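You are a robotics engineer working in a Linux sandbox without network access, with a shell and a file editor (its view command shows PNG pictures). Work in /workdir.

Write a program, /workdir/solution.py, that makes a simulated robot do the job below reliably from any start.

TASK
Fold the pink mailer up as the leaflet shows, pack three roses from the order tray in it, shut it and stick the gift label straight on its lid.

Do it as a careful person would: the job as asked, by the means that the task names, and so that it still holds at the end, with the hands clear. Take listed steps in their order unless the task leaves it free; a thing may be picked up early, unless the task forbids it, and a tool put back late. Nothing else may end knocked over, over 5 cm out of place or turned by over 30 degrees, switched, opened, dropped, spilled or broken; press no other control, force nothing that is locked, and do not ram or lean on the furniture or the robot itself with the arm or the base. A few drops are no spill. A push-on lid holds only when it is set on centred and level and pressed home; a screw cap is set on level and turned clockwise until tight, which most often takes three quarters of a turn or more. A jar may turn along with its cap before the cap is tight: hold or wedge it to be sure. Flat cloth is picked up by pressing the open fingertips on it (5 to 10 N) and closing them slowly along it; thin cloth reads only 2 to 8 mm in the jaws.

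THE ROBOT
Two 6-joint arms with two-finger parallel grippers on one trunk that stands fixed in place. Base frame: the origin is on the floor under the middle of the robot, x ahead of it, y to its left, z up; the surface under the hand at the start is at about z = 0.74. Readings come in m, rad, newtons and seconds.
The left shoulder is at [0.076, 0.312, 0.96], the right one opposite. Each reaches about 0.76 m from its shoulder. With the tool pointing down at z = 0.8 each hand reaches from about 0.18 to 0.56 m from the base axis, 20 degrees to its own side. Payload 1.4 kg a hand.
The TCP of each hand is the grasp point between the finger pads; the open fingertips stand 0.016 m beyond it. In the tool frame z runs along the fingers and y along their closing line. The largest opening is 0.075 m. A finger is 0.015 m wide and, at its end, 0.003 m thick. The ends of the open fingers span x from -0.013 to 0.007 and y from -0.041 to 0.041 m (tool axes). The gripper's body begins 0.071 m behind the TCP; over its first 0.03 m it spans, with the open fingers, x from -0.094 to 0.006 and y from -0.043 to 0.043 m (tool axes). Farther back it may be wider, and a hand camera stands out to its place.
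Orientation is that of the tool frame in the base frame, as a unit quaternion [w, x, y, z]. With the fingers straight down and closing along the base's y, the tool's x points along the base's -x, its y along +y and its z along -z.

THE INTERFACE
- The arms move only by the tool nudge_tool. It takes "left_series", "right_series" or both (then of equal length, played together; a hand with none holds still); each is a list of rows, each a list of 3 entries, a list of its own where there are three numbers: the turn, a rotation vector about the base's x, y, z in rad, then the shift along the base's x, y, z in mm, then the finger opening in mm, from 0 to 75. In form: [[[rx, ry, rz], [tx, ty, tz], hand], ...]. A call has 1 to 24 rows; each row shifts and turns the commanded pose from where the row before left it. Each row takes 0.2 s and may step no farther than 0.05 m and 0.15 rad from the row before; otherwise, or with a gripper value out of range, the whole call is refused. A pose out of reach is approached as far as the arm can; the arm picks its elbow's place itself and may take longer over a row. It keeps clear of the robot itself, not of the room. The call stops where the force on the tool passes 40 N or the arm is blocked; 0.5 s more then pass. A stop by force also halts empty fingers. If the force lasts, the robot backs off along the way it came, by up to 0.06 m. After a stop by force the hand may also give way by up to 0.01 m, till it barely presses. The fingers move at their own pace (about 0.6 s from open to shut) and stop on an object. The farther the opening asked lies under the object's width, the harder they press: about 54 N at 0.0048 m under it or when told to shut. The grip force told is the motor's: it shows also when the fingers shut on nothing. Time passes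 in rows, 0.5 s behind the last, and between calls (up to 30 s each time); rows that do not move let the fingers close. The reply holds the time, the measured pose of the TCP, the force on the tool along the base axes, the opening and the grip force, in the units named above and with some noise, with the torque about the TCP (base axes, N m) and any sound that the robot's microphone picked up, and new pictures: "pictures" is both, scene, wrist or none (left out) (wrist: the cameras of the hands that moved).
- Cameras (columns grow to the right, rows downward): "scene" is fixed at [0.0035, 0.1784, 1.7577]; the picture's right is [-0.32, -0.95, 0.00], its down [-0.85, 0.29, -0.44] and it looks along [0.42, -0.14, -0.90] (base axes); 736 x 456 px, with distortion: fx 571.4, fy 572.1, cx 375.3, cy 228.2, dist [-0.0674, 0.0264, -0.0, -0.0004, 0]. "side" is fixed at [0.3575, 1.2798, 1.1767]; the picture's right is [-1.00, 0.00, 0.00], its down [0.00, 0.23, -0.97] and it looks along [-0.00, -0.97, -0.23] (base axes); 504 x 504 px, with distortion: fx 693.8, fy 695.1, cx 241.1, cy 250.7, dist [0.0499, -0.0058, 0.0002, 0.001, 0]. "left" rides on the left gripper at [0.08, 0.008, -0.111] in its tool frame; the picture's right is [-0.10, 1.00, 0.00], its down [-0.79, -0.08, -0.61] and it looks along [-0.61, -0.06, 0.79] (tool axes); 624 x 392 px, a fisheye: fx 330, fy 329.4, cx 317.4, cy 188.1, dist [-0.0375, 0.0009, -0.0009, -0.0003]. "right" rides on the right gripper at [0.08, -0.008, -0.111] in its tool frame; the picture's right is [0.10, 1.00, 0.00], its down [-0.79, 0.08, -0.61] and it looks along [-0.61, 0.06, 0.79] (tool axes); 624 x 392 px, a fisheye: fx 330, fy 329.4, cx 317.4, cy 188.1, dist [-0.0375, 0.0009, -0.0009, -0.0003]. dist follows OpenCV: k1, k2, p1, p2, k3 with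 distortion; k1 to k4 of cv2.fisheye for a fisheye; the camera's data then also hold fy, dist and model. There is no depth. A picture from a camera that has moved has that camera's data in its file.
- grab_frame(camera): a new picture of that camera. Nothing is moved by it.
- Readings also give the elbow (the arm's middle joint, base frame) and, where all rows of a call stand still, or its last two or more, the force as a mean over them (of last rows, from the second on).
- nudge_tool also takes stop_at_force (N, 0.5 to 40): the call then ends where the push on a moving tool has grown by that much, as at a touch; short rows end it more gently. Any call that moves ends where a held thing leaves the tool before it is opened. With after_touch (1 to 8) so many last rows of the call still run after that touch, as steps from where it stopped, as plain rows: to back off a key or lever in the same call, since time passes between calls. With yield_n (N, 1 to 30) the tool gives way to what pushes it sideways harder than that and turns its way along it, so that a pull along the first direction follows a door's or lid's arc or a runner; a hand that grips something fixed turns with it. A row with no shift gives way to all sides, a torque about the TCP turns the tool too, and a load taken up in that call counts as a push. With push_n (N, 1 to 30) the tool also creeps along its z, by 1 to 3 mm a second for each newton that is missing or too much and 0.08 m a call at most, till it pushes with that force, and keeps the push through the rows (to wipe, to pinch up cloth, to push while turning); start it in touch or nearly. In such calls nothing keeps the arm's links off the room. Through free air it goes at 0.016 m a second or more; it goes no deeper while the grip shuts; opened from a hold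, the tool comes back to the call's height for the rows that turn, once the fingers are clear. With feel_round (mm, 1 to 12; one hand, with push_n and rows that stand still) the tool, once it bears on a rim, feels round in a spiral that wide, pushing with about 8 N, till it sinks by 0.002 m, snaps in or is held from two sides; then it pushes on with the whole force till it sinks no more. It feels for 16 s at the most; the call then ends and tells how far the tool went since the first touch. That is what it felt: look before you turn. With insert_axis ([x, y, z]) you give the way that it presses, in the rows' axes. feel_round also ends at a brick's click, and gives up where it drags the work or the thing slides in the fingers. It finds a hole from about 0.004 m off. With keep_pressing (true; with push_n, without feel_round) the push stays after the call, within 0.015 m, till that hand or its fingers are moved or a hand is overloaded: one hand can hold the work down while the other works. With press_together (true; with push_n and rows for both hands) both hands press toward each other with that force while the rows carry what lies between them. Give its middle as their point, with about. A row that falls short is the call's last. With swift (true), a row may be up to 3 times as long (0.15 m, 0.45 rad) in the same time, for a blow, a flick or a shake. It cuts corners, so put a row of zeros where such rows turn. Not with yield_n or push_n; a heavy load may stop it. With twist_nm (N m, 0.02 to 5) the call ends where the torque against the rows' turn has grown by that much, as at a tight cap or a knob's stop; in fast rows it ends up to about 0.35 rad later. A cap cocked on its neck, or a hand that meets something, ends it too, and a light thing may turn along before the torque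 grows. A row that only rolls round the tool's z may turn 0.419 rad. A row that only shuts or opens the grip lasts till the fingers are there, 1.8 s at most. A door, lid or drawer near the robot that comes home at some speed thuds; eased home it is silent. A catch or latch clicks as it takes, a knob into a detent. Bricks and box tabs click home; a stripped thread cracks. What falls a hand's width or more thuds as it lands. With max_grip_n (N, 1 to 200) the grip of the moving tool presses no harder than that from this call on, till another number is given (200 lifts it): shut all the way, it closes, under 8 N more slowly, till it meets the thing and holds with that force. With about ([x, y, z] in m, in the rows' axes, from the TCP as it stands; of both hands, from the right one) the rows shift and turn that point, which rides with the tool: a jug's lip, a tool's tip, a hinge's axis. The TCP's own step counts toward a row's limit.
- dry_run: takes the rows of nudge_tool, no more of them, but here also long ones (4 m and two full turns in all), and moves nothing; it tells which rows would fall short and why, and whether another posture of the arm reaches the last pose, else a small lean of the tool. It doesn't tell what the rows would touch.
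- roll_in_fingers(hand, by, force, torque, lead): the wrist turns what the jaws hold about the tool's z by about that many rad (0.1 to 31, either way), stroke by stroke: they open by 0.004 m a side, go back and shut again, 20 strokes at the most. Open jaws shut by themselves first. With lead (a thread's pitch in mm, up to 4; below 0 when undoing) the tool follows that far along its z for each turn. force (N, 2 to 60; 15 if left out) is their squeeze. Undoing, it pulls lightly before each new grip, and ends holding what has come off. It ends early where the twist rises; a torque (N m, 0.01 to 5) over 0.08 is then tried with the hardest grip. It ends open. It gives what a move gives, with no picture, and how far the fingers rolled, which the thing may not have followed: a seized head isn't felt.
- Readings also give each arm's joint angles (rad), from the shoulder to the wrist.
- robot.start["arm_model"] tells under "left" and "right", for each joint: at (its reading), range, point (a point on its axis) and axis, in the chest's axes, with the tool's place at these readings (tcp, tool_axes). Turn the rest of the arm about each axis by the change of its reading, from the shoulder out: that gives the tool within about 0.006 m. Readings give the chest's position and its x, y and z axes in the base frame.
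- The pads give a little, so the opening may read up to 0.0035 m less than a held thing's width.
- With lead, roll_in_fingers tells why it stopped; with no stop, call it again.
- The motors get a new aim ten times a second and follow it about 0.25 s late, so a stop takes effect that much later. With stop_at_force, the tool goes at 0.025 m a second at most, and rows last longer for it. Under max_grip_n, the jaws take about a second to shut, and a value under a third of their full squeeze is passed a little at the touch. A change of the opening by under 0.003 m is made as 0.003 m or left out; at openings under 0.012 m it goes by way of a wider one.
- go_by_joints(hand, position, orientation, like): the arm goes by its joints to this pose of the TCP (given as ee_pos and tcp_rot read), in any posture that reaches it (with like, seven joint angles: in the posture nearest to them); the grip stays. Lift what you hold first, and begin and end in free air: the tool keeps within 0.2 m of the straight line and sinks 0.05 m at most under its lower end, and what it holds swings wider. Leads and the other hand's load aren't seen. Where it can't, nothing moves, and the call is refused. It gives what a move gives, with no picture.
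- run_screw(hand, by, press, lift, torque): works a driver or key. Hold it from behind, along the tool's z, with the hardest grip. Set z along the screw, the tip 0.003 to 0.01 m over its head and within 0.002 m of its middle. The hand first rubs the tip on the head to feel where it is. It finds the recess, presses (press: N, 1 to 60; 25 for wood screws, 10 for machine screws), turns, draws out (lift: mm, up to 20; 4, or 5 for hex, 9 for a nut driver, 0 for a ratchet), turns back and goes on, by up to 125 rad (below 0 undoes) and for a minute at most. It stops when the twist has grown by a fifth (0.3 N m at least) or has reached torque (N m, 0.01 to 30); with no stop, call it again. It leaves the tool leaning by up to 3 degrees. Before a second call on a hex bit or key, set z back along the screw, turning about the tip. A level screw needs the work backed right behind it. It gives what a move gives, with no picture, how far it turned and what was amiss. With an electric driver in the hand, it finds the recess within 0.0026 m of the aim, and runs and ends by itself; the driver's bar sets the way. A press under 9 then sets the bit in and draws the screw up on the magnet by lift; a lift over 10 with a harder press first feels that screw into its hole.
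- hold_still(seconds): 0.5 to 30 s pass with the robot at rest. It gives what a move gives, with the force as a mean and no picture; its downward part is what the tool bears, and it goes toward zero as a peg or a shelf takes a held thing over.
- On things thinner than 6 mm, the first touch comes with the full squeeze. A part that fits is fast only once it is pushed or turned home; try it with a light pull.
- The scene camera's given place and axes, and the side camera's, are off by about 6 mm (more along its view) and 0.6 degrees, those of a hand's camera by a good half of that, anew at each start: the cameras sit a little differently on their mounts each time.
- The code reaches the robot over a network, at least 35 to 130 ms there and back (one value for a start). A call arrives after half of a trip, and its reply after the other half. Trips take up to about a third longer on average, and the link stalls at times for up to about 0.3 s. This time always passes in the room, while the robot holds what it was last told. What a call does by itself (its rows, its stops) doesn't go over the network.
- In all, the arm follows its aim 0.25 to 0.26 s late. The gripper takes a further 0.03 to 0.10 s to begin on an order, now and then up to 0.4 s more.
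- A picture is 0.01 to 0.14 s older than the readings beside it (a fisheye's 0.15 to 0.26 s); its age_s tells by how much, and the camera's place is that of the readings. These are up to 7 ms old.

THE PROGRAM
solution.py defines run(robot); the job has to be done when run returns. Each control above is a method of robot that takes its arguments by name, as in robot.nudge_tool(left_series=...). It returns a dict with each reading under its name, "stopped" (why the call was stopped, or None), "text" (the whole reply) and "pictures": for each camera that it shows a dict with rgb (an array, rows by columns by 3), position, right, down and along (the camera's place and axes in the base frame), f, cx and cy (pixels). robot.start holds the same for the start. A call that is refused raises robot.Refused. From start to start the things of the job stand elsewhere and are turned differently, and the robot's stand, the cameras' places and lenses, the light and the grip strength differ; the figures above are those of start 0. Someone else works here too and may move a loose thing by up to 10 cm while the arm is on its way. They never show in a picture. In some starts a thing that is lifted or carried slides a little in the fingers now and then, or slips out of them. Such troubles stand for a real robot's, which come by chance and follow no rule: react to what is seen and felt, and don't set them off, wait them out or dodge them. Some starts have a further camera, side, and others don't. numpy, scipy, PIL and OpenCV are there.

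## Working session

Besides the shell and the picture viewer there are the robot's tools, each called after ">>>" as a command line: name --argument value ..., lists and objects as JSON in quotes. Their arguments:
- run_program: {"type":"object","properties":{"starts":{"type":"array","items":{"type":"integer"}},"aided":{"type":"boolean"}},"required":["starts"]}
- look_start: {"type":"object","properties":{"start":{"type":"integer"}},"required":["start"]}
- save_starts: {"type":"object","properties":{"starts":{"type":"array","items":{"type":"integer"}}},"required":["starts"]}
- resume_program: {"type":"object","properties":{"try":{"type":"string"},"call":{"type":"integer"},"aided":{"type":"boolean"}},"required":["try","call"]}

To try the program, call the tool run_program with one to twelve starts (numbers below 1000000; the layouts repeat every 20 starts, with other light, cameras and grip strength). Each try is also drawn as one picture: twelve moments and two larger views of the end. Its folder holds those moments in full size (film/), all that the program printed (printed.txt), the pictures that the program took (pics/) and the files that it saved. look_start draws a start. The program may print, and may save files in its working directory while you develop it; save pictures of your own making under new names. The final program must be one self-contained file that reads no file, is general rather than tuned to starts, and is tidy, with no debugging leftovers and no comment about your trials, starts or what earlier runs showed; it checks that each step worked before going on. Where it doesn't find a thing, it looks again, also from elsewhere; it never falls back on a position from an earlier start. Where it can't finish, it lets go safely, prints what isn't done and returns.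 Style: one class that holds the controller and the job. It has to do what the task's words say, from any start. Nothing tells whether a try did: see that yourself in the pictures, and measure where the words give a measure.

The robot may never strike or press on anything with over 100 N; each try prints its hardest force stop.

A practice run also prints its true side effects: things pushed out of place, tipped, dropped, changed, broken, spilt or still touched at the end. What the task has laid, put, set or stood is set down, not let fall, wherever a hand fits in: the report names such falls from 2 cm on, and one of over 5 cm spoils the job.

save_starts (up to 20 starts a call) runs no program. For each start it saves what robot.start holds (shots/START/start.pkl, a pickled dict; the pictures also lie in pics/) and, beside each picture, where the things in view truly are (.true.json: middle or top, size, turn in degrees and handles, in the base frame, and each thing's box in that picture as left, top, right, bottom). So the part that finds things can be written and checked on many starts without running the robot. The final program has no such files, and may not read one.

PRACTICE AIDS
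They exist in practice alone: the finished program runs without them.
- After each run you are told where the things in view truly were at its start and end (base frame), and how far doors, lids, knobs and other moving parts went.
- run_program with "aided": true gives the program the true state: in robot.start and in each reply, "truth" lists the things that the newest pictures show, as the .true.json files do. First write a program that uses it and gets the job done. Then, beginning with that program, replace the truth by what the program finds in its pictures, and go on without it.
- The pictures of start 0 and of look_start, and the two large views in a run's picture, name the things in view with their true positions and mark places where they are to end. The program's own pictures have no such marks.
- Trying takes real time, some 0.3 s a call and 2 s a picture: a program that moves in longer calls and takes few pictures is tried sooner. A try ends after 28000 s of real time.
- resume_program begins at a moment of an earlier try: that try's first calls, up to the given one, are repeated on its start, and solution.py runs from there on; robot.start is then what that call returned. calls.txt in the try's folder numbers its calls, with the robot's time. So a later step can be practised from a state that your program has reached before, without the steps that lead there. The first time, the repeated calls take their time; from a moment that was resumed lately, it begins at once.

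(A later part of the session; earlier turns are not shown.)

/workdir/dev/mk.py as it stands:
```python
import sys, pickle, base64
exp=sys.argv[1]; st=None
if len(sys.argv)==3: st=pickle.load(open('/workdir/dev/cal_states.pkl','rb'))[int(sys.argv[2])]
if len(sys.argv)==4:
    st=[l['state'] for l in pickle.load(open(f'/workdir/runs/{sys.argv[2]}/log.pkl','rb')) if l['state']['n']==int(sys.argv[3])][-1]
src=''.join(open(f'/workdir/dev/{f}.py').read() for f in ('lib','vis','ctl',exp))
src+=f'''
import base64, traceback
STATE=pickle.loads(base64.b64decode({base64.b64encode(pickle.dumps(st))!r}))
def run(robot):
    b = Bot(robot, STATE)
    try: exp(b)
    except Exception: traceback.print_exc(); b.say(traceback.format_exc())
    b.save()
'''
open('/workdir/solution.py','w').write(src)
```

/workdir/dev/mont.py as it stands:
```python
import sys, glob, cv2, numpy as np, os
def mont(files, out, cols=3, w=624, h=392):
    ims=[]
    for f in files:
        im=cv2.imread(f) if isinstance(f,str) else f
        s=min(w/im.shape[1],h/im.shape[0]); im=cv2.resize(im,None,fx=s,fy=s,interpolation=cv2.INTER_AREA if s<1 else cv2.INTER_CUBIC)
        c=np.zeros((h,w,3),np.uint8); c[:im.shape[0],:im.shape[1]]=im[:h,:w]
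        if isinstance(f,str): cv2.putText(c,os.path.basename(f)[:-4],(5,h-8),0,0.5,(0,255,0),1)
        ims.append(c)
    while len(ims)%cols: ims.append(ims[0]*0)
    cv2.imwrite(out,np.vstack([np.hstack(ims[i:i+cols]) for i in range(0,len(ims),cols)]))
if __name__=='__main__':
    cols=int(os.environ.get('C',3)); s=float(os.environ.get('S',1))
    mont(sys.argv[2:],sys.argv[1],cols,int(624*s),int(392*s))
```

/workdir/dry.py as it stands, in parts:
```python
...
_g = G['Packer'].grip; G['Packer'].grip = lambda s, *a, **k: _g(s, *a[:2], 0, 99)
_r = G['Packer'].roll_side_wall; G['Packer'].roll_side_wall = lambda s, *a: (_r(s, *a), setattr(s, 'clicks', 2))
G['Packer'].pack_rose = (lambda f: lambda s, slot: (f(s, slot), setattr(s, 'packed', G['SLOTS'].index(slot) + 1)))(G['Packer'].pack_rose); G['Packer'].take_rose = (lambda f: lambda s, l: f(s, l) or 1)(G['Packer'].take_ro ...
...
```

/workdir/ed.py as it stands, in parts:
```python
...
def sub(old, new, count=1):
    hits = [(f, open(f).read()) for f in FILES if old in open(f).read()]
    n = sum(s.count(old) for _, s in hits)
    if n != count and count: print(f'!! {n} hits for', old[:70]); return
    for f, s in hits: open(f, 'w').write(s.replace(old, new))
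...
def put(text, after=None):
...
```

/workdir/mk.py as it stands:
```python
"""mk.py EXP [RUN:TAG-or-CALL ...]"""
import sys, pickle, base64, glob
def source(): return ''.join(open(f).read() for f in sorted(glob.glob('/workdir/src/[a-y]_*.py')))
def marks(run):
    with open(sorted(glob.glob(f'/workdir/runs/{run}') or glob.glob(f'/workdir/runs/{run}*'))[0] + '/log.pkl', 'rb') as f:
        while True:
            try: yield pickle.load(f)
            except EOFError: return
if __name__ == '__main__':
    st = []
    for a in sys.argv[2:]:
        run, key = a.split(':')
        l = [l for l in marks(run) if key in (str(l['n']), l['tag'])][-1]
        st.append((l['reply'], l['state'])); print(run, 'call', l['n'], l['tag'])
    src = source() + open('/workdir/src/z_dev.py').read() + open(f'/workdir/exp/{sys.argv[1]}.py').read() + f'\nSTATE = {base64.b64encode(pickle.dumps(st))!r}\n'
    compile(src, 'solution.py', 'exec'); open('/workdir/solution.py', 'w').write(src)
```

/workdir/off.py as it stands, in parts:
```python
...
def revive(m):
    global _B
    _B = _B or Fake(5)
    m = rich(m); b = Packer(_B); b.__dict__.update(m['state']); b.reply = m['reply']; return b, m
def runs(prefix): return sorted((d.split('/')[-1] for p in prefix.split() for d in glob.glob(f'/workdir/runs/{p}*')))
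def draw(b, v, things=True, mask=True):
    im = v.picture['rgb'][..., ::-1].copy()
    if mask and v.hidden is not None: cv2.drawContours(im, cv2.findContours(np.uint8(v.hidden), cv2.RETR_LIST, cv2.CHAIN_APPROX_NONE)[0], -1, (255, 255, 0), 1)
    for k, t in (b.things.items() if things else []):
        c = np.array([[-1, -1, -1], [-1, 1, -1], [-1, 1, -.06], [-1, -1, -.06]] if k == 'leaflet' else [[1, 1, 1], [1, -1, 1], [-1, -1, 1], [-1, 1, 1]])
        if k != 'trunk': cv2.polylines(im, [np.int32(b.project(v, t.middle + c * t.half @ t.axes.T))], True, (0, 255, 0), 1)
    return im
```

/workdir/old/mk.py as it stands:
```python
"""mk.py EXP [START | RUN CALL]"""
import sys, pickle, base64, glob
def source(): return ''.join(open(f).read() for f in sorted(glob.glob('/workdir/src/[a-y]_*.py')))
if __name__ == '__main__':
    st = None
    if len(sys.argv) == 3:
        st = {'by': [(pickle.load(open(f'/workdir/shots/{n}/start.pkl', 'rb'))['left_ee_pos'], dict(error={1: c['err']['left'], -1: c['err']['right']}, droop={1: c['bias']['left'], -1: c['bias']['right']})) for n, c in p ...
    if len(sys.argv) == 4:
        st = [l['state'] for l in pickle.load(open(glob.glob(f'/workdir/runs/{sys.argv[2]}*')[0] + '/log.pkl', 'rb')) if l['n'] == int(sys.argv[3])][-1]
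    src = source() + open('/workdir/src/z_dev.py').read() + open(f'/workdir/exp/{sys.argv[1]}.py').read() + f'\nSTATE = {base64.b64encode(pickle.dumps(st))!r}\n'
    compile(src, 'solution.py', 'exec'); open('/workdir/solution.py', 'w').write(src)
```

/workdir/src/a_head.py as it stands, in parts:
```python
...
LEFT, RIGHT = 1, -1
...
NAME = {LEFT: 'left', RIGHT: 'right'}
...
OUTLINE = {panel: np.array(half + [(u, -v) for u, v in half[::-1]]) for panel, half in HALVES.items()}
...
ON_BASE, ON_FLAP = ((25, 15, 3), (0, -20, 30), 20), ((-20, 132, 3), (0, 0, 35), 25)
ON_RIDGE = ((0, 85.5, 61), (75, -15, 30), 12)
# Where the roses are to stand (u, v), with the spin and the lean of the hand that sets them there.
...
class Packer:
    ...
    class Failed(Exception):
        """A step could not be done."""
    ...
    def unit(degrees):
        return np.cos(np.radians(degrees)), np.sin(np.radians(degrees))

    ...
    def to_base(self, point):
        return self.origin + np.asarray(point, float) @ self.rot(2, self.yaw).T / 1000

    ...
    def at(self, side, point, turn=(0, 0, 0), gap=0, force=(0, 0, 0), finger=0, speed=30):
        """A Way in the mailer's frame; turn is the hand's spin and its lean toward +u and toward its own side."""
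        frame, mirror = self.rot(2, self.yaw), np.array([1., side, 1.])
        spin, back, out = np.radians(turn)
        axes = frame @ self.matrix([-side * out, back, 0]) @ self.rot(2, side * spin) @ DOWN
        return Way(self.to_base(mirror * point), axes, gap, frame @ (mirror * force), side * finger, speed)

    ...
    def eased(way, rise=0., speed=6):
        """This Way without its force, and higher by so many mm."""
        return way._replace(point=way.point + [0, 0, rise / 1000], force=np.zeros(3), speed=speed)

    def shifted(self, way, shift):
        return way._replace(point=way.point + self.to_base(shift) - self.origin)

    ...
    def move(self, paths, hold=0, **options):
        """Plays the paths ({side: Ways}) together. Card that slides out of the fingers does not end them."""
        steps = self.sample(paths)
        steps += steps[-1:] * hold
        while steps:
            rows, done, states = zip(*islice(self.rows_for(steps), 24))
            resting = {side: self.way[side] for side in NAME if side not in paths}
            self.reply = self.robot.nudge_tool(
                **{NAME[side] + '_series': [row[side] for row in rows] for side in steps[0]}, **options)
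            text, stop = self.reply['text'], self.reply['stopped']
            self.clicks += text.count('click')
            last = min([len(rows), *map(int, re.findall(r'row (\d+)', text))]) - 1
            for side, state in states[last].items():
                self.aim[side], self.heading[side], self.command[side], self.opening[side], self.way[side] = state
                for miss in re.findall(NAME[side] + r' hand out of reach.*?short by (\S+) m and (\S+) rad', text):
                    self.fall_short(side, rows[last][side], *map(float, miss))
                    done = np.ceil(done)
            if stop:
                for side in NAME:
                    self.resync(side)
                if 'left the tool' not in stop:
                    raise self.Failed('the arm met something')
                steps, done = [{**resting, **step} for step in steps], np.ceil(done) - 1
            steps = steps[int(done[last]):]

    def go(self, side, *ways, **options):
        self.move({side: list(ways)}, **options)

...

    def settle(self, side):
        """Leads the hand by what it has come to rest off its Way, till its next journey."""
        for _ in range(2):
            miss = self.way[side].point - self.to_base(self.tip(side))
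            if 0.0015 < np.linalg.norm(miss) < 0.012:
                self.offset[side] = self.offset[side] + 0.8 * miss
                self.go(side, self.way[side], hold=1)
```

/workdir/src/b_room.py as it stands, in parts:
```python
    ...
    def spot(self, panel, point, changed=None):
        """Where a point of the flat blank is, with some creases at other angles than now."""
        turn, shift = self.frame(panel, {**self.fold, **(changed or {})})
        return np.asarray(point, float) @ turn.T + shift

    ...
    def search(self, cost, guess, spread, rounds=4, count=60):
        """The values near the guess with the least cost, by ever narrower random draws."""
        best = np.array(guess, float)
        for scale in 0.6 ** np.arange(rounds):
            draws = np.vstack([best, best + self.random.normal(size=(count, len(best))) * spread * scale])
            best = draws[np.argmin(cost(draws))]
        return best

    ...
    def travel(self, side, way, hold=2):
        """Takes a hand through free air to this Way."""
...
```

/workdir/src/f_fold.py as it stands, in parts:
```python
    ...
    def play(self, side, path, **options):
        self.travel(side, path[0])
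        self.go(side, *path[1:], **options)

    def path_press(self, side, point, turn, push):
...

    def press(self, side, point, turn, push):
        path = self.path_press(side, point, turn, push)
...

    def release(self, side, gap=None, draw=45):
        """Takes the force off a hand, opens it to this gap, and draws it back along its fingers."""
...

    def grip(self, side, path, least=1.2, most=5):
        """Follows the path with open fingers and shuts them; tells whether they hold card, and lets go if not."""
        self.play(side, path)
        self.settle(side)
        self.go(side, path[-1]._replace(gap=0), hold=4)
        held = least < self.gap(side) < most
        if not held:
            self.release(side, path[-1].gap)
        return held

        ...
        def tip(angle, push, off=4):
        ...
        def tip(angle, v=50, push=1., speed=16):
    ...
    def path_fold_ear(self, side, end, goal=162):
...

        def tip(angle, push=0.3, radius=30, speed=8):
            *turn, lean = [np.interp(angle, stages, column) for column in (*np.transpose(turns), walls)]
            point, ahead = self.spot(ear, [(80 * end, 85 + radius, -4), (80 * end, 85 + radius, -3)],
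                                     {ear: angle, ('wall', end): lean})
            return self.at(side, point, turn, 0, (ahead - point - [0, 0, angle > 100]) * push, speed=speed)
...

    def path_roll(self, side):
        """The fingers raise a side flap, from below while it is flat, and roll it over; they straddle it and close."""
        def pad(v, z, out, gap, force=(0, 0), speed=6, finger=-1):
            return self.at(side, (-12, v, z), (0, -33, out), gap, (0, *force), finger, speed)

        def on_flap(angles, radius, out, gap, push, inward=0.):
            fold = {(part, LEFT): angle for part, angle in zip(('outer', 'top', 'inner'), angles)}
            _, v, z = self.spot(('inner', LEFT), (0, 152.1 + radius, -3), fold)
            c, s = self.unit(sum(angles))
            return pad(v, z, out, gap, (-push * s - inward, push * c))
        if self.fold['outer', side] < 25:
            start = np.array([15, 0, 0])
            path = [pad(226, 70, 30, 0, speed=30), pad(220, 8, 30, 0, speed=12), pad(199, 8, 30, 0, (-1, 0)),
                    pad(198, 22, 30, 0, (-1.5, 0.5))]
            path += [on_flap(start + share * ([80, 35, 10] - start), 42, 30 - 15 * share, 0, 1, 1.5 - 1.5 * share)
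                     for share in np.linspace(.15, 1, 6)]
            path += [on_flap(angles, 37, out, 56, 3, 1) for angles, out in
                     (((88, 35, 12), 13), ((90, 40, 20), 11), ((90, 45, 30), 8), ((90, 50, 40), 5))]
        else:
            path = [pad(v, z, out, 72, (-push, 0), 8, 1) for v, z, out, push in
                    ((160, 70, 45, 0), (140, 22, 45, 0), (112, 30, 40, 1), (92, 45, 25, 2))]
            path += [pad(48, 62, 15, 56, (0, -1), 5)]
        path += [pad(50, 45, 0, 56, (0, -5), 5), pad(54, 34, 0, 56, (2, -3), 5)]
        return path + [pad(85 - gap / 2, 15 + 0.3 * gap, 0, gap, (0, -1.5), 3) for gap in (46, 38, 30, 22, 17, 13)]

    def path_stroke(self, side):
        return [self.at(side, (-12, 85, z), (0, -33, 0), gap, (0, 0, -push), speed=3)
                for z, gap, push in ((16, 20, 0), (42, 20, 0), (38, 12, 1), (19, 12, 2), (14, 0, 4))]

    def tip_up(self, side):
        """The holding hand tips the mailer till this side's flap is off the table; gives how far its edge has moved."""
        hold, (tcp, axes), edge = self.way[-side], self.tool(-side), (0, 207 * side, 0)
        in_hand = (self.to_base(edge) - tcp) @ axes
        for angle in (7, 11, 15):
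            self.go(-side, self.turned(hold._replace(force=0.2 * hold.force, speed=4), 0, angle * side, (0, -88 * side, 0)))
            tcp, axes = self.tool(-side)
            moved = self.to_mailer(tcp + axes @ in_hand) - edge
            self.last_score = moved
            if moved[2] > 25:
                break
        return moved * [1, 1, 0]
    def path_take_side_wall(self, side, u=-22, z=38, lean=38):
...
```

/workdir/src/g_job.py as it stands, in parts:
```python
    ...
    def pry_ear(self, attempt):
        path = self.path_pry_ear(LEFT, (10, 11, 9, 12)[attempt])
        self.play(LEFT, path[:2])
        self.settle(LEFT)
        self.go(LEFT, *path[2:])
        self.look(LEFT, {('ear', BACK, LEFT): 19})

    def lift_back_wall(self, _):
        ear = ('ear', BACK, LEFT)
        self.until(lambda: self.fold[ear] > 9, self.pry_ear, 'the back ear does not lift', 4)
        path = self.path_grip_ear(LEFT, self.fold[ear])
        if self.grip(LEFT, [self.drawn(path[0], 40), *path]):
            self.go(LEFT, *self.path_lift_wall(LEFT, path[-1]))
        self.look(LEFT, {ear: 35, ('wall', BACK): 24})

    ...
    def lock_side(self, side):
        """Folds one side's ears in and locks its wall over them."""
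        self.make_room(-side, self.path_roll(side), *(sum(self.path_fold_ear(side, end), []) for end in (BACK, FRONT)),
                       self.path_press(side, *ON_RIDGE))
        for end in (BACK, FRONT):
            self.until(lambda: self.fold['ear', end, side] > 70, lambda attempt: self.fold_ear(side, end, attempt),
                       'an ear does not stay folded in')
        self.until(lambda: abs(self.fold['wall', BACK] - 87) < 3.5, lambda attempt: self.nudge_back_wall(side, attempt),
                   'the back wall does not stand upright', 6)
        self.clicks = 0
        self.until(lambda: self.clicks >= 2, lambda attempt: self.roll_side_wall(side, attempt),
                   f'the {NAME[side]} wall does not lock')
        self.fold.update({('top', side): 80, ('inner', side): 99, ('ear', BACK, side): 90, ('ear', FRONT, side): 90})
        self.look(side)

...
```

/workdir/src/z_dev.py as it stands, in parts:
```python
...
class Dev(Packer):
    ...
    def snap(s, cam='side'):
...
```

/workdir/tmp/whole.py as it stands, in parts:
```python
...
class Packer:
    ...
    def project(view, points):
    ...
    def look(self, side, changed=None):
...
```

```bash
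cd /workdir && for r in runs/07[68]*; do echo == $r; grep -B1 -E "fold_ear [lr]" $r/log.txt | grep -v '^--' | sed -E 's/ (box|l|tilt|g|row|low|.iw|.wt)=[^ ]*//g; s/^[0-9]+ fold_ear . \[[^]]*\] d=[^ ]* F=[^ ]*/  -> /' | paste - - | cut -c1-130; done
```

```text
== runs/076_start12
238 play l [39,60,20] d=[-1,2,-8] F=[-4,3,3] bw=77 lbe=146	  ->  lbe=85
248 play l [-34,61,25] d=[6,3,-3] F=[1,2,-1] lfe=167	  ->  bw=76 lfe=96
314 play r [35,-62,15] d=[-6,-4,-13] F=[-4,-3,3] bw=88 rbe=151	  ->  bw=89 rbe=86
324 play r [-38,-65,22] d=[2,-7,-6] F=[-1,-5,3] rfe=166	  ->  fw=86 rfe=167
== runs/076_start18
248 play l [39,64,20] d=[-2,6,-8] F=[-2,3,2] bw=82 lbe=144	  ->  lbe=83
258 play l [-37,64,26] d=[4,6,-2] F=[0,5,2] lfe=166	  ->  lfe=96
324 play r [38,-61,23] d=[-3,-2,-5] F=[-4,-1,3] rbe=149	  ->  rbe=150
334 play r [-34,-65,28] d=[7,-7,0] F=[7,0,-2] rbe=85 rfe=166	  ->  fw=86 rfe=167
== runs/076_start5
219 play l [37,61,22] d=[-4,3,-6] F=[-2,4,3] bw=78 lbe=145	  ->  lbe=84
229 play l [-37,64,25] d=[3,6,-3] F=[1,3,3] lfe=165	  ->  bw=80 fw=88 lfe=95
293 play r [35,-63,20] d=[-5,-5,-8] F=[-3,-3,3] bw=88 rbe=144	  ->  bw=86
303 play r [-37,-66,26] d=[4,-8,-2] F=[3,-2,0] bw=87 rbe=82 rfe=165	  ->  fw=87
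== runs/076_start9
235 play l [38,63,20] d=[-2,5,-8] F=[-3,2,2] bw=82 lbe=144	  ->  bw=80 lbe=83
245 play l [-35,93,18] d=[6,35,-10] F=[2,10,3] lfe=96	  ->  bw=80 lfe=58
255 play l [-35,60,29] d=[9,3,0] F=[6,0,0] bw=82 lfe=172	  ->  lfe=103
319 play r [35,-63,20] d=[-6,-5,-8] F=[-2,-1,3] rbe=145 rfe=1	  ->  bw=91
329 play r [-36,-67,27] d=[5,-8,-1] F=[6,-2,0] bw=87 rbe=83 rfe=166	  ->  bw=89
== runs/078_start0
214 play l [37,63,20] d=[-4,5,-8] F=[-3,2,3] bw=86 lbe=143	  ->  lbe=82
224 play l [-35,64,28] d=[6,6,0] F=[1,2,0] lfe=167	  ->  bw=86 lfe=96
279 play r [34,-63,18] d=[-6,-5,-10] F=[-3,-2,3] bw=88 fw=86 rbe=153	  ->  bw=90 fw=87
289 play r [-38,-61,27] d=[3,-3,-2] F=[2,-3,2] bw=88 rbe=88 rfe=167	  ->  fw=86
== runs/078_start13
239 play l [39,64,21] d=[-2,6,-7] F=[-3,2,3] bw=82 lbe=142	  ->  bw=81 lbe=83
249 play l [-37,71,24] d=[4,13,-5] F=[0,5,2] lfe=165	  ->  bw=83 lfe=95
332 play r [37,-61,20] d=[-3,-3,-8] F=[-2,-2,1] rbe=144	  ->  bw=90 rbe=145
342 play r [-36,-63,25] d=[5,-5,-3] F=[4,-1,0] bw=91 rbe=83 rfe=167	  ->  fw=85
== runs/078_start17
226 play l [37,63,18] d=[-3,5,-10] F=[-3,3,3] bw=85 lbe=144	  ->  lbe=82
236 play l [-44,88,16] d=[-3,30,-12] F=[-1,8,3] bw=85 lfe=75	  ->  lfe=41
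246 play l [-35,69,25] d=[8,12,-3] F=[7,0,0] lfe=164	  ->  bw=87 lfe=98
304 play r [34,-66,19] d=[-6,-7,-9] F=[-4,-3,2] fw=88 rbe=142	  ->  bw=90 fw=87
314 play r [-41,-81,18] d=[0,-23,-10] F=[1,-8,2] bw=89 rbe=81 rfe=120	  ->  fw=85 rfe=127
== runs/078_start18
236 play l [37,62,19] d=[-4,4,-9] F=[-2,3,3] bw=83 lbe=144	  ->  bw=84 lbe=82
246 play l [-36,67,25] d=[4,9,-3] F=[0,4,3] lfe=165	  ->  bw=81 lfe=95
== runs/078_start2
233 play l [38,66,20] d=[-2,8,-8] F=[-3,3,2] bw=84 lbe=143	  ->  bw=82 lbe=82
243 play l [-38,68,25] d=[3,10,-3] F=[-1,5,1] lfe=166	  ->  bw=84 fw=87 lfe=96
321 play r [37,-60,24] d=[-3,-2,-4] F=[-4,-2,3] rbe=151	  ->  bw=90 rfe=1
331 play r [-37,-60,28] d=[3,-2,0] F=[4,0,-1] bw=87 rbe=86 rfe=167	  ->  bw=89 fw=87 rfe=168
== runs/078_start7
231 play l [37,62,19] d=[-3,4,-9] F=[-3,3,2] bw=79 lbe=143	  ->  bw=78 lbe=82
241 play l [-38,67,24] d=[3,9,-4] F=[-1,6,2] lfe=166	  ->  bw=78 lfe=96
321 play r [34,-64,19] d=[-6,-6,-9] F=[-3,-2,3] fw=88 rbe=145	  ->  bw=90 fw=87
331 play r [-41,-69,22] d=[0,-11,-6] F=[0,-3,3] bw=86 rbe=83 rfe=167	  ->  fw=85
== runs/078_start8
```

```bash
cd /workdir && for r in runs/07[68]*; do echo == $r; grep -E "^place" $r/log.txt | head -1; awk '/LOOK raise_walls/{n++} n==1' $r/log.txt | grep -E "pry_ear l|grip l|lift_back_wall l" | cut -c1-130; done; awk '/LOOK raise_walls/{n++} n==1' runs/078_start17/log.txt | head -20 | cut -c1-150
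```

```text
== runs/076_start12
place [444,-1,-32] [404,20,3] [97541,23]
157 pry_ear l [76,143,33] d=[-1,1,-2] F=[7,-1,0] g=50.3 box=[0,-5,-1] l=0 lbe=19
168 grip l [75,96,30] d=[3,2,10] F=[8,2,5] g=2.1 
169 lift_back_wall l [37,121,68] d=[-5,-3,-17] F=[5,-2,-1] g=39.7 box=[4,-2,-2] bw=17 lbe=42
== runs/076_start18
place [405,-106,-6] [373,-56,20] [15703,23]
154 pry_ear l [80,134,35] d=[3,-8,0] F=[4,-3,-2] g=49.8 box=[1,-4,-1] l=1
166 pry_ear l [76,142,34] d=[-1,0,-1] F=[4,-3,-1] g=50.5 lbe=17
177 grip l [78,94,27] d=[6,0,7] F=[7,4,8] g=2.0 
178 lift_back_wall l [34,125,73] d=[-8,1,-13] F=[3,-3,-1] g=40.0 bw=19 lbe=41
== runs/076_start5
place [364,-76,-3] [329,-62,-5] [1247,14]
137 pry_ear l [76,143,35] d=[-1,1,0] F=[6,-2,-1] g=50.5 l=1 lbe=18
148 grip l [74,95,26] d=[2,1,7] F=[4,5,11] g=2.0 
149 lift_back_wall l [36,121,72] d=[-6,-3,-14] F=[4,-3,-1] g=39.8 box=[1,-2,-1] bw=17 l=0 lbe=44
== runs/076_start9
place [285,-62,28] [300,-74,2] [6526,179]
157 pry_ear l [77,141,34] d=[0,-1,-1] F=[3,-3,-2] g=50.2 box=[0,-7,-1] lbe=20
168 grip l [75,95,27] d=[3,1,7] F=[5,7,14] g=2.2 
169 lift_back_wall l [39,122,73] d=[-3,-2,-13] F=[4,-2,0] g=40.2 box=[1,-2,-1] bw=16 l=-1 lbe=41
== runs/078_start0
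place [302,-105,20] [310,-25,2] [3898,26]
137 pry_ear l [76,140,36] d=[-1,-2,1] F=[5,-2,-2] g=49.9 box=[1,-5,-1] l=1 lbe=19
148 grip l [76,94,26] d=[4,0,7] F=[6,6,13] g=2.1 
149 lift_back_wall l [39,122,75] d=[-3,-2,-10] F=[3,-2,-2] g=39.4 box=[3,-2,-2] bw=18 lbe=42
== runs/078_start13
place [482,-105,-15] [407,-46,13] [115978,32]
158 pry_ear l [77,142,36] d=[0,0,1] F=[3,-2,-2] g=50.4 l=1 lbe=27
169 grip l [76,95,28] d=[4,2,8] F=[7,5,12] g=2.1 
170 lift_back_wall l [36,123,72] d=[-5,-1,-14] F=[4,-2,-1] g=40.0 box=[2,0,-1] bw=18 lbe=43
== runs/078_start17
place [419,3,30] [418,3,27] [90,1]
121 pry_ear l [78,138,32] d=[1,-4,-3] F=[3,-3,-2] g=49.6 box=[1,-5,-1] l=1
133 pry_ear l [78,137,33] d=[1,-5,-2] F=[3,-3,-1] g=49.9 box=[1,-5,-1]
145 pry_ear l [77,142,33] d=[0,0,-2] F=[3,-3,-1] g=49.9 lbe=18
156 grip l [75,94,25] d=[3,0,6] F=[4,6,11] g=2.0 
157 lift_back_wall l [38,122,75] d=[-4,-2,-11] F=[2,-2,-2] g=39.7 bw=19 lbe=42
== runs/078_start18
place [405,-106,-6] [364,-55,18] [15625,24]
156 pry_ear l [75,141,34] d=[-2,-1,-1] F=[3,-3,-1] g=49.8 l=1 lbe=18
167 grip l [77,93,27] d=[5,-1,7] F=[6,6,12] g=2.0 
168 lift_back_wall l [33,126,72] d=[-9,2,-13] F=[3,-3,-1] g=40.0 bw=19 lbe=42
== runs/078_start2
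place [450,-214,-17] [379,-136,21] [167082,40]
156 pry_ear l [77,142,36] d=[0,0,1] F=[3,-5,-2] g=49.9 box=[0,-4,-1] l=1 lbe=20
165 grip l [78,96,30] d=[6,3,11] F=[4,-1,1] g=2.1 
166 lift_back_wall l [46,125,84] d=[4,1,-1] F=[3,-4,-1] g=40.0 bw=17 lbe=43
== runs/078_start7
place [277,-91,-11] [309,-124,-1] [7408,100]
152 pry_ear l [76,140,36] d=[-1,-2,1] F=[6,-3,-1] g=50.5 box=[1,-9,0] lbe=20
163 grip l [78,95,28] d=[6,1,9] F=[7,5,11] g=2.0 
164 lift_back_wall l [36,121,69] d=[-6,-2,-17] F=[4,-3,-2] g=40.3 box=[1,-1,-1] bw=16 l=-1 lbe=42
== runs/078_start8
place [325,20,-22] [306,-12,1] [10117,30]
159 pry_ear l [77,144,36] d=[0,2,1] F=[4,-1,-1] g=49.8 l=1 lbe=20
170 grip l [71,96,26] d=[-1,2,7] F=[-8,7,10] g=2.0 
115 LOOK raise_walls 
117 play l [74,143,12] d=[-3,1,0] F=[-1,1,1] g=49.6 
118 settle l [80,139,12] d=[3,-3,0] F=[-3,3,2] g=49.6 
119 settle l [75,148,9] d=[-2,6,-3] F=[2,-3,-2] g=49.6 
121 pry_ear l [78,138,32] d=[1,-4,-3] F=[3,-3,-2] g=49.6 box=[1,-5,-1] l=1
122 travel l=0
127 LOOK pry_ear 
128 travel l=1
129 play l [74,143,12] d=[-3,1,0] F=[0,1,2] g=49.9 
130 settle l [79,140,12] d=[2,-2,0] F=[-3,2,1] g=49.9 
131 settle l [75,145,9] d=[-2,3,-3] F=[3,-3,-1] g=49.9 
133 pry_ear l [78,137,33] d=[1,-5,-2] F=[3,-3,-1] g=49.9 box=[1,-5,-1]
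134 travel box=[2,-5,-1] l=0
139 LOOK pry_ear 
140 travel l=1
141 play l [73,146,10] d=[-4,4,-2] F=[0,0,2] g=49.9 
142 settle l [81,138,14] d=[4,-4,2] F=[-2,3,0] g=49.9 
143 settle l [73,145,8] d=[-4,3,-4] F=[3,-2,-2] g=49.9 
145 pry_ear l [77,142,33] d=[0,0,-2] F=[3,-3,-1] g=49.9 lbe=18
146 travel l=0
```

```bash
cd /workdir && cat > tmp/st.py <<'E'
import glob, re, numpy as np, collections
np.set_printoptions(precision=1, suppress=True)
D = collections.defaultdict(list)
for f in glob.glob('runs/07[4-8]*/log.txt'):
    L = [l for l in open(f) if ' d=' in l]
    d = [eval(re.search(r'd=(\S+)', l)[1]) for l in L]; tag = [l.split()[1] for l in L]; p = [eval(l.split()[3]) for l in L]
    for i in range(1, len(L) - 2):
        if tag[i] == 'settle' and tag[i-1] != 'settle':
            j = i + (tag[i+1] == 'settle')
            D[tag[j+1], round((p[i][2] - d[i][2]) / 15) * 15].append([d[i-1], d[i], d[j]])
for k, v in sorted(D.items()):
    v = np.array(v); print(k, len(v), *np.sqrt((v**2).mean(0)))
E
python3 tmp/st.py
```

```text
('grip', 15) 17 [4.4 1.9 7.9] [4.1 1.7 7.7] [3.9 1.5 7.7]
('grip', 30) 6 [1.2 1.2 1.4] [1.6 1.4 1.1] [2.2 1.9 2.8]
('grip', 45) 8 [2.  0.9 2.2] [1.2 1.2 0.8] [1.3 1.  1.1]
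('grip', 60) 1 [5. 2. 6.] [1. 0. 2.] [1. 1. 1.]
('grip', 120) 10 [2.  1.5 1.3] [1.3 1.2 1.5] [0.8 0.8 0.8]
('grip', 135) 5 [3.9 3.4 5.3] [1.1 1.9 1.7] [2.3 1.  1.7]
('grip', 150) 5 [1.9 1.7 2. ] [1.5 2.1 2.4] [1.5 1.5 0.8]
('grip', 165) 3 [1.8 1.4 2.6] [1.3 0.8 2.4] [0.6 1.9 2.3]
('grip', 195) 6 [2.1 1.2 2.1] [1.1 0.7 1.8] [1.2 1.4 2. ]
('press', 15) 65 [2.  1.8 1.4] [2.9 1.8 2. ] [3.4 1.6 2.3]
('press', 75) 8 [2.2 2.8 1.2] [1.8 2.9 1.4] [1.6 1.6 1.4]
('pry_ear', 15) 18 [3.4 1.6 1.6] [3.1 1.9 1.2] [3.  2.4 1.7]
('stick_label', 135) 3 [1.2 1.3 2.2] [0.  0.  1.3] [1.2 0.  2.4]
('take_label', 75) 4 [2.5 1.2 1.2] [0.9 1.2 0.9] [0.9 1.2 1. ]
('take_rose', 15) 11 [2.  1.3 2. ] [1.8 0.9 1.1] [1.7 0.7 0.9]
('take_rose', 30) 6 [1.4 1.8 2. ] [2.1 1.3 2.3] [2.3 1.2 2.1]
```

```bash
cd /workdir && python3 - <<'E'
from ed import *
put('''
    def settle(self, side):
        """Leads the hand by what it has come to rest off its Way, till its next journey."""
        miss = self.way[side].point - self.to_base(self.tip(side))
        if 0.0035 < np.linalg.norm(miss) < 0.015:
            self.offset[side] = self.offset[side] + 0.6 * miss
            self.go(side, self.way[side], hold=1)
''')
E
cat > exp/w2.py <<'E'
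class Exp(Dev):
    def exp(s):
        s.watch = 1; side = RIGHT
        s.press(side, (0, 78, 58), ON_RIDGE[1], 3); s.snap()
        for f in (6, 9, 12, 15, 18, 21, 24):
            s.go(side, s.way[side]._replace(force=np.array([0, 0, -f])))
            if s.clicks: break
        s.release(side)
E
python3 mk.py w2 076_start18:360
```

```text
076_start18 call 360 roll_side_wall
```

>>> resume_program --try "076_start18" --call 360 --aided true

```text
start 18: the program ran to its end; ended at 660 s after 12 calls; force stops 0; side effects: gift mailer left side is still touched; gift mailer left inner is still touched; picture: runs/079_start18/film.png
truly, at the start (base frame, m): pink mailer middle [0.405, -0.107, 0.741], turned -96.0 degrees; rose middle [0.407, 0.222, 0.769], turned 110.0 degrees; pink mailer inside top [0.409, -0.107, 0.743], turned -96.0 degrees; rose middle [0.451, 0.285, 0.769], turned 180.0 degrees; rose middle [0.524, 0.264, 0.769], turned -110.0 degrees; gift label middle [0.505, -0.383, 0.815], turned -83.0 degrees; pink mailer right front ear middle [0.312, -0.206, 0.741], turned to -0.0 degrees (shut 90.0, open 0.0); pink mailer right outer wall middle [0.392, -0.223, 0.741], turned to 0.0 degrees (shut 90.0, open 0.0); pink mailer front wall middle [0.323, -0.098, 0.741], turned to -0.0 degrees (shut 90.0, open 0.0); pink mailer right wall top middle [0.389, -0.255, 0.741], turned to -0.0 degrees (shut 90.0, open 0.0); pink mailer left front ear middle [0.335, 0.01, 0.741], turned to -0.0 degrees (shut 90.0, open 0.0); pink mailer right inner wall middle [0.385, -0.286, 0.741], turned to -0.0 degrees (shut 90.0, open 0.0); pink mailer left inner wall middle [0.424, 0.072, 0.741], turned to -0.0 degrees (shut 90.0, open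 0.0); pink mailer right back ear middle [0.474, -0.223, 0.741], turned to 0.0 degrees (shut 90.0, open 0.0); pink mailer left wall top middle [0.42, 0.041, 0.741], turned to -0.0 degrees (shut 90.0, open 0.0); pink mailer back wall middle [0.487, -0.116, 0.741], turned to -0.0 degrees (shut 90.0, open 0.0)
truly, at the end (base frame, m): pink mailer middle [0.37, -0.084, 0.741], turned -84.0 degrees; rose middle [0.406, 0.227, 0.769], turned 108.0 degrees; pink mailer inside top [0.374, -0.084, 0.743], turned -84.0 degrees; rose middle [0.451, 0.289, 0.769], turned 178.0 degrees; rose middle [0.524, 0.267, 0.769], turned -112.0 degrees; gift label middle [0.505, -0.383, 0.815], turned -83.0 degrees; pink mailer left front ear middle [0.33, -0.003, 0.77], turned to 89.8 degrees (shut 90.0, open 0.0); pink mailer left inner wall middle [0.362, -0.003, 0.771], turned to 97.8 degrees (shut 90.0, open 0.0); pink mailer left outer wall middle [0.361, 0.004, 0.77], turned to 90.3 degrees (shut 90.0, open 0.0); pink mailer left wall top middle [0.362, 0.0, 0.799], turned to 82.6 degrees (shut 90.0, open 0.0); pink mailer left back ear middle [0.393, 0.004, 0.769], turned to 89.8 degrees (shut 90.0, open 0.0); pink mailer right wall top middle [0.379, -0.169, 0.8], turned to 69.8 degrees (shut 90.0, open 0.0); pink mailer right lid wing middle [0.438, -0.176, 0.852], turned to 0.0 degrees (shut 90.0, open 0.0); pink mailer right inner wall middle [0.379, -0.164, 0.773], turned to 107.5 degrees (shut 90.0, open 0.0); pink mailer right outer wall middle [0.38, -0.172, 0.77], turned to 89.7 degrees (shut 90.0, open 0.0); pink mailer right front ear middle [0.347, -0.172, 0.77], turned to 89.5 degrees (shut 90.0, open 0.0)
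truly, parts that move: pink mailer right front ear turns from 90 (shut) to 0 (open) degrees: -0 at the start, -0 to 166.6 on the way, 89.5 at the end; pink mailer right outer wall turns from 90 (shut) to 0 (open) degrees: 0 at the start, -0.1 to 90.5 on the way, 89.7 at the end; pink mailer front wall turns from 90 (shut) to 0 (open) degrees: -0 at the start, -0 to 87.1 on the way, 85.4 at the end; pink mailer right wall top turns from 90 (shut) to 0 (open) degrees: -0 at the start, -0 to 98.1 on the way, 69.8 at the end; pink mailer left front ear turns from 90 (shut) to 0 (open) degrees: -0 at the start, -2.5 to 166.6 on the way, 89.8 at the end; pink mailer right inner wall turns from 90 (shut) to 0 (open) degrees: -0 at the start, -0 to 109.9 on the way, 107.5 at the end; pink mailer left inner wall turns from 90 (shut) to 0 (open) degrees: -0 at the start, -0 to 103.2 on the way, 97.8 at the end; pink mailer right back ear turns from 90 (shut) to 0 (open) degrees: 0 at the start, -76.8 to 150.1 on the way, 90.1 at the end
```

```bash
cd /workdir && ./lg; C=2 S=1.1 ./mo right 4
```

```text
079_start18
361 travel fw=86 l=1 riw=108
362 play r [2,-77,67] d=[2,1,1] F=[-1,-2,2] g=0.0 bw=87
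363 press r [2,-77,65] d=[2,1,7] F=[-1,-4,9] g=0.0 rwt=69
365 exp r [3,-77,64] d=[3,1,6] F=[-2,-4,12] g=0.0 
366 exp r [2,-77,64] d=[2,1,6] F=[-1,-4,15] g=0.0 
367 exp r [3,-77,65] d=[3,1,7] F=[-2,-4,19] g=0.0 
368 exp r [2,-77,64] d=[2,1,6] F=[-2,-4,21] g=0.0 
369 exp r [2,-77,64] d=[2,1,6] F=[-2,-4,25] g=0.0 
370 exp r [0,-77,62] d=[0,1,4] F=[-2,-4,24] g=0.0 rwt=70
371 exp r [-1,-77,61] d=[-1,1,3] F=[-3,-4,28] g=0.0 
372 release r [-8,-98,98] d=[3,2,2] F=[-1,1,-3] g=0.0 bw=88
end t 660.0 cpu 1
```

```bash
cd /workdir && python3 - <<'E'
from ed import *
put('''
    def path_roll(self, side):
        """The fingers raise a side flap and roll it over, opening on the way; they straddle it and close."""
        parts = 'outer', 'top', 'inner'
        start = np.maximum([self.fold[part, side] for part in parts], (15, 0, 0))

        def pad(v, z, out, gap, force=(0, 0), speed=6, finger=-1):
            return self.at(side, (-12, v, z), (0, -33, out), gap, (0, *force), finger, speed)

        def on_flap(angles, radius, out, gap, push, inward=0., off=3):
            _, v, z = self.spot(('inner', LEFT), (0, 152.1 + radius, -off), dict(zip(product(parts, [LEFT]), angles)))
            c, s = self.unit(sum(angles))
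            return pad(v, z, out, gap, (-push * s - inward, push * c))
        if start.sum() > 115:
            path = [pad(v, z, out, gap, (-push, 0), 8, 1) for v, z, out, gap, push in
                    ((165, 70, 45, 72, 0), (140, 22, 45, 72, 0), (112, 30, 45, 72, 1), (92, 45, 40, 50, 2))]
            path += [pad(62, 62, 28, 34), pad(63, 48, 12, 32, (1, -6), 3), pad(64, 34, 0, 32, (2, -4), 3)]
        else:
            if self.fold['outer', side] < 15:
                path = [pad(226, 70, 30, 0), pad(220, 8, 30, 0, speed=12), pad(199, 8, 30, 0, (-1, 0)),
                        pad(198, 22, 30, 0, (-1.5, 0.5))]
            else:
                path = [on_flap(start, radius, 30, 0, 0, off=12) for radius in (90, 40)]
            path += [on_flap(start + share * np.maximum([80, 35, 10] - start, 0), 42, 30 - 15 * share, 62 * share - 9,
                             1, 1.5 - share) for share in np.linspace(.15, 1, 6)]
            path += [on_flap(np.maximum(angles, start), 36, out, 56, 3, 1) for angles, out in
                     (((88, 35, 12), 13), ((90, 40, 20), 11), ((90, 45, 30), 8), ((90, 50, 40), 5))]
            path += [pad(50, 45, 0, 56, (0, -5), 5), pad(52, 28, 0, 56, (2, -3), 5), pad(66, 30, 0, 38, (0, -1), 4)]
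        return path + [pad(85 - gap / 2, 30, 0, gap, (0, -1), 5) for gap in (30, 22, 14, 14)]

    def path_stroke(self, side):
        """The fingers shut on the rolled wall as they go down it, and open while they still push down."""
        return [self.at(side, (-12, 85, z), (0, -33, 0), gap, speed=4)
                for z, gap in ((44, 16), (43, 0), (16, 0), (16, 0), *[(16, 18)] * 3)]

    def roll_side_wall(self, side):
        path = self.path_roll(side)
        self.travel(side, path[0])
        if self.fold['outer', side] < 15:
            hold, held_at, moved = self.way[-side]._replace(speed=4), self.tip(-side), self.tip_up(side)
            self.go(side, *(self.shifted(way, moved) for way in path[1:3]))
            self.move({side: [self.shifted(path[3], moved)], -side: [hold]})
            self.origin = self.to_base((self.tip(-side) - held_at) * [1, 1, 0])
            path = self.path_roll(side)[4:]
        self.go(side, *path)

    def lock_side_wall(self, side, _):
        """Rolls the side wall over the ears, and strokes and presses its inner leaf down till its tabs click home."""
        path = self.path_stroke(side)
        if self.fold['outer', side] < 80:
            self.roll_side_wall(side)
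        else:
            self.play(side, self.path_take_side_wall(side, -12, 30, 33))
        self.go(side, path[0], path[1], hold=5, max_grip_n=20)
        rolled = 7 < self.gap(side) < 11
        self.go(side, *path[2 if rolled else 0::1 if rolled else 9])
        for _ in range(3 * rolled):
            if self.clicks < 2:
                self.go(side, *path)
        way_out = self.path_take_side_wall(side, -12, 30, 33)[::-1]
        self.go(side, *way_out, self.eased(way_out[-1], 50, 20), max_grip_n=200)
        self.look(side, {('outer', side): 90, ('top', side): 78, ('inner', side): 101})
        if self.clicks < 2 and self.fold['outer', side] > 80:
            self.press(side, *ON_LEAF)
            self.release(side, draw=30)
''')
sub("""        self.go(side, *path[2 if rolled else 0::1 if rolled else 9])
        for _ in range(3 * rolled):
            if self.clicks < 2:
                self.go(side, *path)
""", """        for first in (2, 0, 0, 0):
            if rolled and self.clicks < 2:
                self.go(side, *path[first:])
""")
sub("""        way_out = self.path_take_side_wall(side, -12, 30, 33)[::-1]
        self.go(side, *way_out, self.eased(way_out[-1], 50, 20), max_grip_n=200)
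""", """        self.release(side, 28, 60)
        self.go(side, self.at(side, (-55, 90, 135), (0, -33, 0), 28), max_grip_n=200)
""")
sub("ON_RIDGE = ((0, 85.5, 61), (75, -15, 30), 12)", "ON_RIDGE, ON_LEAF = ((0, 85.5, 61), (75, -15, 30), 12), ((0, 80, 61), (75, -15, 30), 20)")
sub("self.path_press(side, *ON_RIDGE))", "self.path_press(side, *ON_LEAF))")
sub("""lambda attempt: self.roll_side_wall(side, attempt),
                   f'the {NAME[side]} wall does not lock')""", """lambda attempt: self.lock_side_wall(side, attempt),
                   f'the {NAME[side]} wall does not lock', 4)""")
sub("""        def tip(angle, push=0.3, radius=30, speed=8):
            *turn, lean""", """        def tip(angle, push=0.55 - 0.25 * end, radius=32.5 - 2.5 * end, speed=8):
            *turn, lean""")
sub("self.fold['ear', end, side] > 70", "self.fold['ear', end, side] > 74")
sub("'an ear does not stay folded in')", "'an ear does not stay folded in', 4)")
sub("(10, 11, 9, 12)[attempt]", "(10, 9, 11, 8, 12, 9)[attempt]")
sub("'the back ear does not lift', 4", "'the back ear does not lift', 6")
sub("""        self.play(side, path)
        self.settle(side)
        self.go(side, path[-1]._replace(gap=0), hold=4)""", """        self.play(side, path)
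        if path[-1].gap:
            self.settle(side)
        self.go(side, path[-1]._replace(gap=0), hold=4)""")
sub("self.release(side, path[-1].gap)", "self.release(side, path[0].gap)")
sub("""        steps += steps[-1:] * hold
""", """        steps, bumps = steps + steps[-1:] * hold, 0
""")
sub("""                if 'left the tool' not in stop:
                    raise self.Failed('the arm met something')
""", """                bumps += 'left the tool' not in stop
                if bumps > 1:
                    raise self.Failed('an arm has met something')
""")
sub("together. Card that slides out of the fingers does not end them.", "together; card that slides out of the fingers, or one jolt, does not end them.")
E
sed -i "s/_r = G\['Packer'\].roll_side_wall; G\['Packer'\].roll_side_wall/_r = G['Packer'].lock_side_wall; G['Packer'].lock_side_wall/" dry.py
cat > exp/w3.py <<'E'
class Exp(Dev):
    def exp(s):
        s.watch = 1; side = RIGHT
        path = s.path_roll(side); s.play(side, path[:-5]); s.release(side, draw=70); s.look(side)
        s.lock_side_wall(side, 0)
E
python3 mk.py w3 078_start17:345
```

```text
078_start17 call 345 roll_side_wall
```

>>> resume_program --try "078_start17" --call 345 --aided true

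```text
start 17: the program ran to its end; ended at 707 s after 24 calls; force stops 0; side effects: gift mailer left side is still touched; gift mailer left inner is still touched; picture: runs/080_start17/film.png
truly, at the start (base frame, m): pink mailer middle [0.417, 0.001, 0.741], turned -61.0 degrees; rose middle [0.578, 0.388, 0.769], turned 84.0 degrees; pink mailer inside top [0.421, 0.003, 0.743], turned -61.0 degrees; rose middle [0.521, 0.438, 0.769], turned 14.0 degrees; rose middle [0.55, 0.317, 0.769], turned 154.0 degrees; gift label middle [0.474, -0.327, 0.815], turned -88.0 degrees; label feeder middle [0.52, -0.326, 0.777], turned -88.0 degrees; pink mailer right front ear middle [0.4, -0.134, 0.741], turned to -0.0 degrees (shut 90.0, open 0.0); pink mailer right inner wall middle [0.506, -0.156, 0.741], turned to -0.0 degrees (shut 90.0, open 0.0); pink mailer right wall top middle [0.49, -0.129, 0.741], turned to -0.0 degrees (shut 90.0, open 0.0); order tray middle [0.557, 0.383, 0.746], turned -166.0 degrees; pink mailer left inner wall middle [0.328, 0.158, 0.741], turned to -0.0 degrees (shut 90.0, open 0.0); pink mailer right outer wall middle [0.475, -0.101, 0.741], turned to 0.0 degrees (shut 90.0, open 0.0); pink mailer front wall middle [0.346, -0.04, 0.741], turned to -0.0 degrees (shut 90.0, open 0.0)
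truly, at the end (base frame, m): pink mailer middle [0.463, 0.026, 0.741], turned -98.0 degrees; rose middle [0.578, 0.388, 0.769], turned 84.0 degrees; pink mailer inside top [0.467, 0.026, 0.743], turned -98.0 degrees; rose middle [0.521, 0.438, 0.769], turned 14.0 degrees; rose middle [0.55, 0.317, 0.769], turned 154.0 degrees; gift label middle [0.474, -0.327, 0.815], turned -88.0 degrees; pink mailer left inner wall middle [0.474, 0.107, 0.771], turned to 99.4 degrees (shut 90.0, open 0.0); pink mailer left outer wall middle [0.475, 0.114, 0.77], turned to 90.4 degrees (shut 90.0, open 0.0); pink mailer left front ear middle [0.444, 0.115, 0.769], turned to 89.8 degrees (shut 90.0, open 0.0); pink mailer left wall top middle [0.475, 0.11, 0.799], turned to 81.0 degrees (shut 90.0, open 0.0); pink mailer left back ear middle [0.506, 0.106, 0.769], turned to 89.8 degrees (shut 90.0, open 0.0); pink mailer front wall middle [0.409, 0.034, 0.77], turned to 88.8 degrees (shut 90.0, open 0.0); pink mailer left lid wing middle [0.533, 0.115, 0.852], turned to 0.0 degrees (shut 90.0, open 0.0); pink mailer back wall middle [0.517, 0.018, 0.77], turned to 88.7 degrees (shut 90.0, open 0.0); pink mailer lid middle [0.519, 0.018, 0.851], turned to -0.2 degrees (shut 90.0, open 0.0); pink mailer right lid wing middle [0.504, -0.079, 0.852], turned to 0.0 degrees (shut 90.0, open 0.0)
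truly, parts that move: pink mailer right front ear turns from 90 (shut) to 0 (open) degrees: -0 at the start, -0 to 126.8 on the way, 89.5 at the end; pink mailer right inner wall turns from 90 (shut) to 0 (open) degrees: -0 at the start, -6.5 to 101.1 on the way, 99.4 at the end; pink mailer right wall top turns from 90 (shut) to 0 (open) degrees: -0 at the start, -0 to 98 on the way, 79.7 at the end; pink mailer left inner wall turns from 90 (shut) to 0 (open) degrees: -0 at the start, -0 to 110.1 on the way, 99.4 at the end; pink mailer right outer wall turns from 90 (shut) to 0 (open) degrees: 0 at the start, -0.6 to 90.4 on the way, 89.6 at the end; pink mailer front wall turns from 90 (shut) to 0 (open) degrees: -0 at the start, -0.2 to 88.8 on the way, 88.8 at the end; pink mailer left wall top turns from 90 (shut) to 0 (open) degrees: -0 at the start, -0 to 96 on the way, 81 at the end; pink mailer left back ear turns from 90 (shut) to 0 (open) degrees: 0 at the start, -76.8 to 143.8 on the way, 89.8 at the end
```

```bash
cd /workdir && ./lg
```

```text
080_start17
346 travel l=-1
348 play r [-18,-57,21] d=[-6,-5,-7] F=[1,2,4] g=56.0 bw=89 fw=87 l=4 rfe=89 riw=52 row=89 rwt=98
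349 release r [-53,-48,86] d=[-3,4,-1] F=[2,3,-1] g=55.7 bw=87 fw=86 rfe=83 riw=24 row=51 rwt=54
350 travel bw=88 l=0
355 LOOK exp 
356 travel bw=89 l=-2 row=50
   !! 358 ['stopped in row 15 (right hand): the held thing left the tool; the commanded pose is now the measured one']
359 roll_side_wall r [-16,-79,26] d=[-4,-1,-4] F=[0,0,-1] g=14.2 box=[0,-1,1] fw=85 rbe=90 rfe=89 riw=101 row=90 rwt=78
360 lock_side_wall r [-12,-84,42] d=[0,1,-1] F=[-2,-2,0] g=9.0 rfe=90 rwt=80
   !! 361 ['heard: click, click']
361 lock_side_wall r [-15,-85,14] d=[-3,0,-2] F=[0,0,1] g=18.0 bw=90 fw=89 riw=99
362 release r [-43,-83,66] d=[2,2,0] F=[4,4,-1] g=28.1 bw=89 fw=88
363 lock_side_wall r [-56,-87,133] d=[-1,3,-2] F=[0,-1,-2] g=28.1 bw=88 fw=89 l=0
364 travel bw=89
369 LOOK lock_side_wall 
end t 706.8 cpu 2
```

```bash
cd /workdir && cat > tmp/ds.py <<'E'
from off import *
import os
os.makedirs('tmp/ds', exist_ok=True)
for run in runs(sys.argv[1]):
    out = []
    for m in marks(run):
        if m['tag'] == 'fit':
            for k in ('rests',): m['state'].pop(k, 0)
            pickle.dump(m, open(f"tmp/ds/{run}_{m['n']:03d}_{m['who']}.pkl", 'wb')); out.append(m['n'])
    print(run, len(out))
E
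./py tmp/ds.py "074 075 076 078 080" | tr '\n' ' '; cat >> off.py <<'E'
def load(f): return revive(pickle.load(open(f, 'rb')))
def wire(b, v, im=None, col=(0, 255, 0)):
    im = v.picture['rgb'][..., ::-1].copy() if im is None else im
    for p, o in OUTLINE.items():
        pts = np.vstack([np.linspace(a, c, 5)[:-1] for a, c in zip(o, np.roll(o, -1, 0))])
        P = b.to_base(b.spot(p, np.c_[pts, np.full(len(pts), 1.5)]))
        cv2.polylines(im, [np.int32(np.clip(b.project(v, P), -3000, 3000) * 8)], True, col, 1, cv2.LINE_AA, 3)
    return im
def settrue(b): b.origin, b.yaw = b.pose; b.fold = {**b.fold, **b.true}
E
cat > tmp/v2.py <<'E'
from off import *
ims = []
for f in sorted(glob.glob('tmp/ds/078_start7_*'))[2:32:3]:
    b, m = load(f); settrue(b); print(f[7:])
    for v in m['views']:
        im = wire(b, v, draw(b, v, False))
        ims.append(im if v.picture['model'] == 'fisheye' else im[130:357, 220:582])
mont(ims, 'tmp/a.png', 6, 330, 208)
E
./py tmp/v2.py | tr '\n' ' '
```

```text
074_start12 18 074_start15 18 074_start5 18 075_start12 15 075_start15 21 075_start18 10 075_start5 15 076_start12 19 076_start18 23 076_start5 41 076_start9 38 078_start0 42 078_start13 44 078_start17 22 078_start18 13 078_start2 43 078_start7 42 078_start8 4 080_start17 2 078_start7_158_pry_ear.pkl 078_start7_195_turn_lid_over.pkl 078_start7_228_make_room.pkl 078_start7_258_nudge_back_wall.pkl 078_start7_297_make_room.pkl 078_start7_329_fold_ear.pkl 078_start7_364_lock_side.pkl 078_start7_407_pack_rose.pkl 078_start7_473_shut_mailer.pkl 078_start7_508_pinch_wing.pkl 
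```

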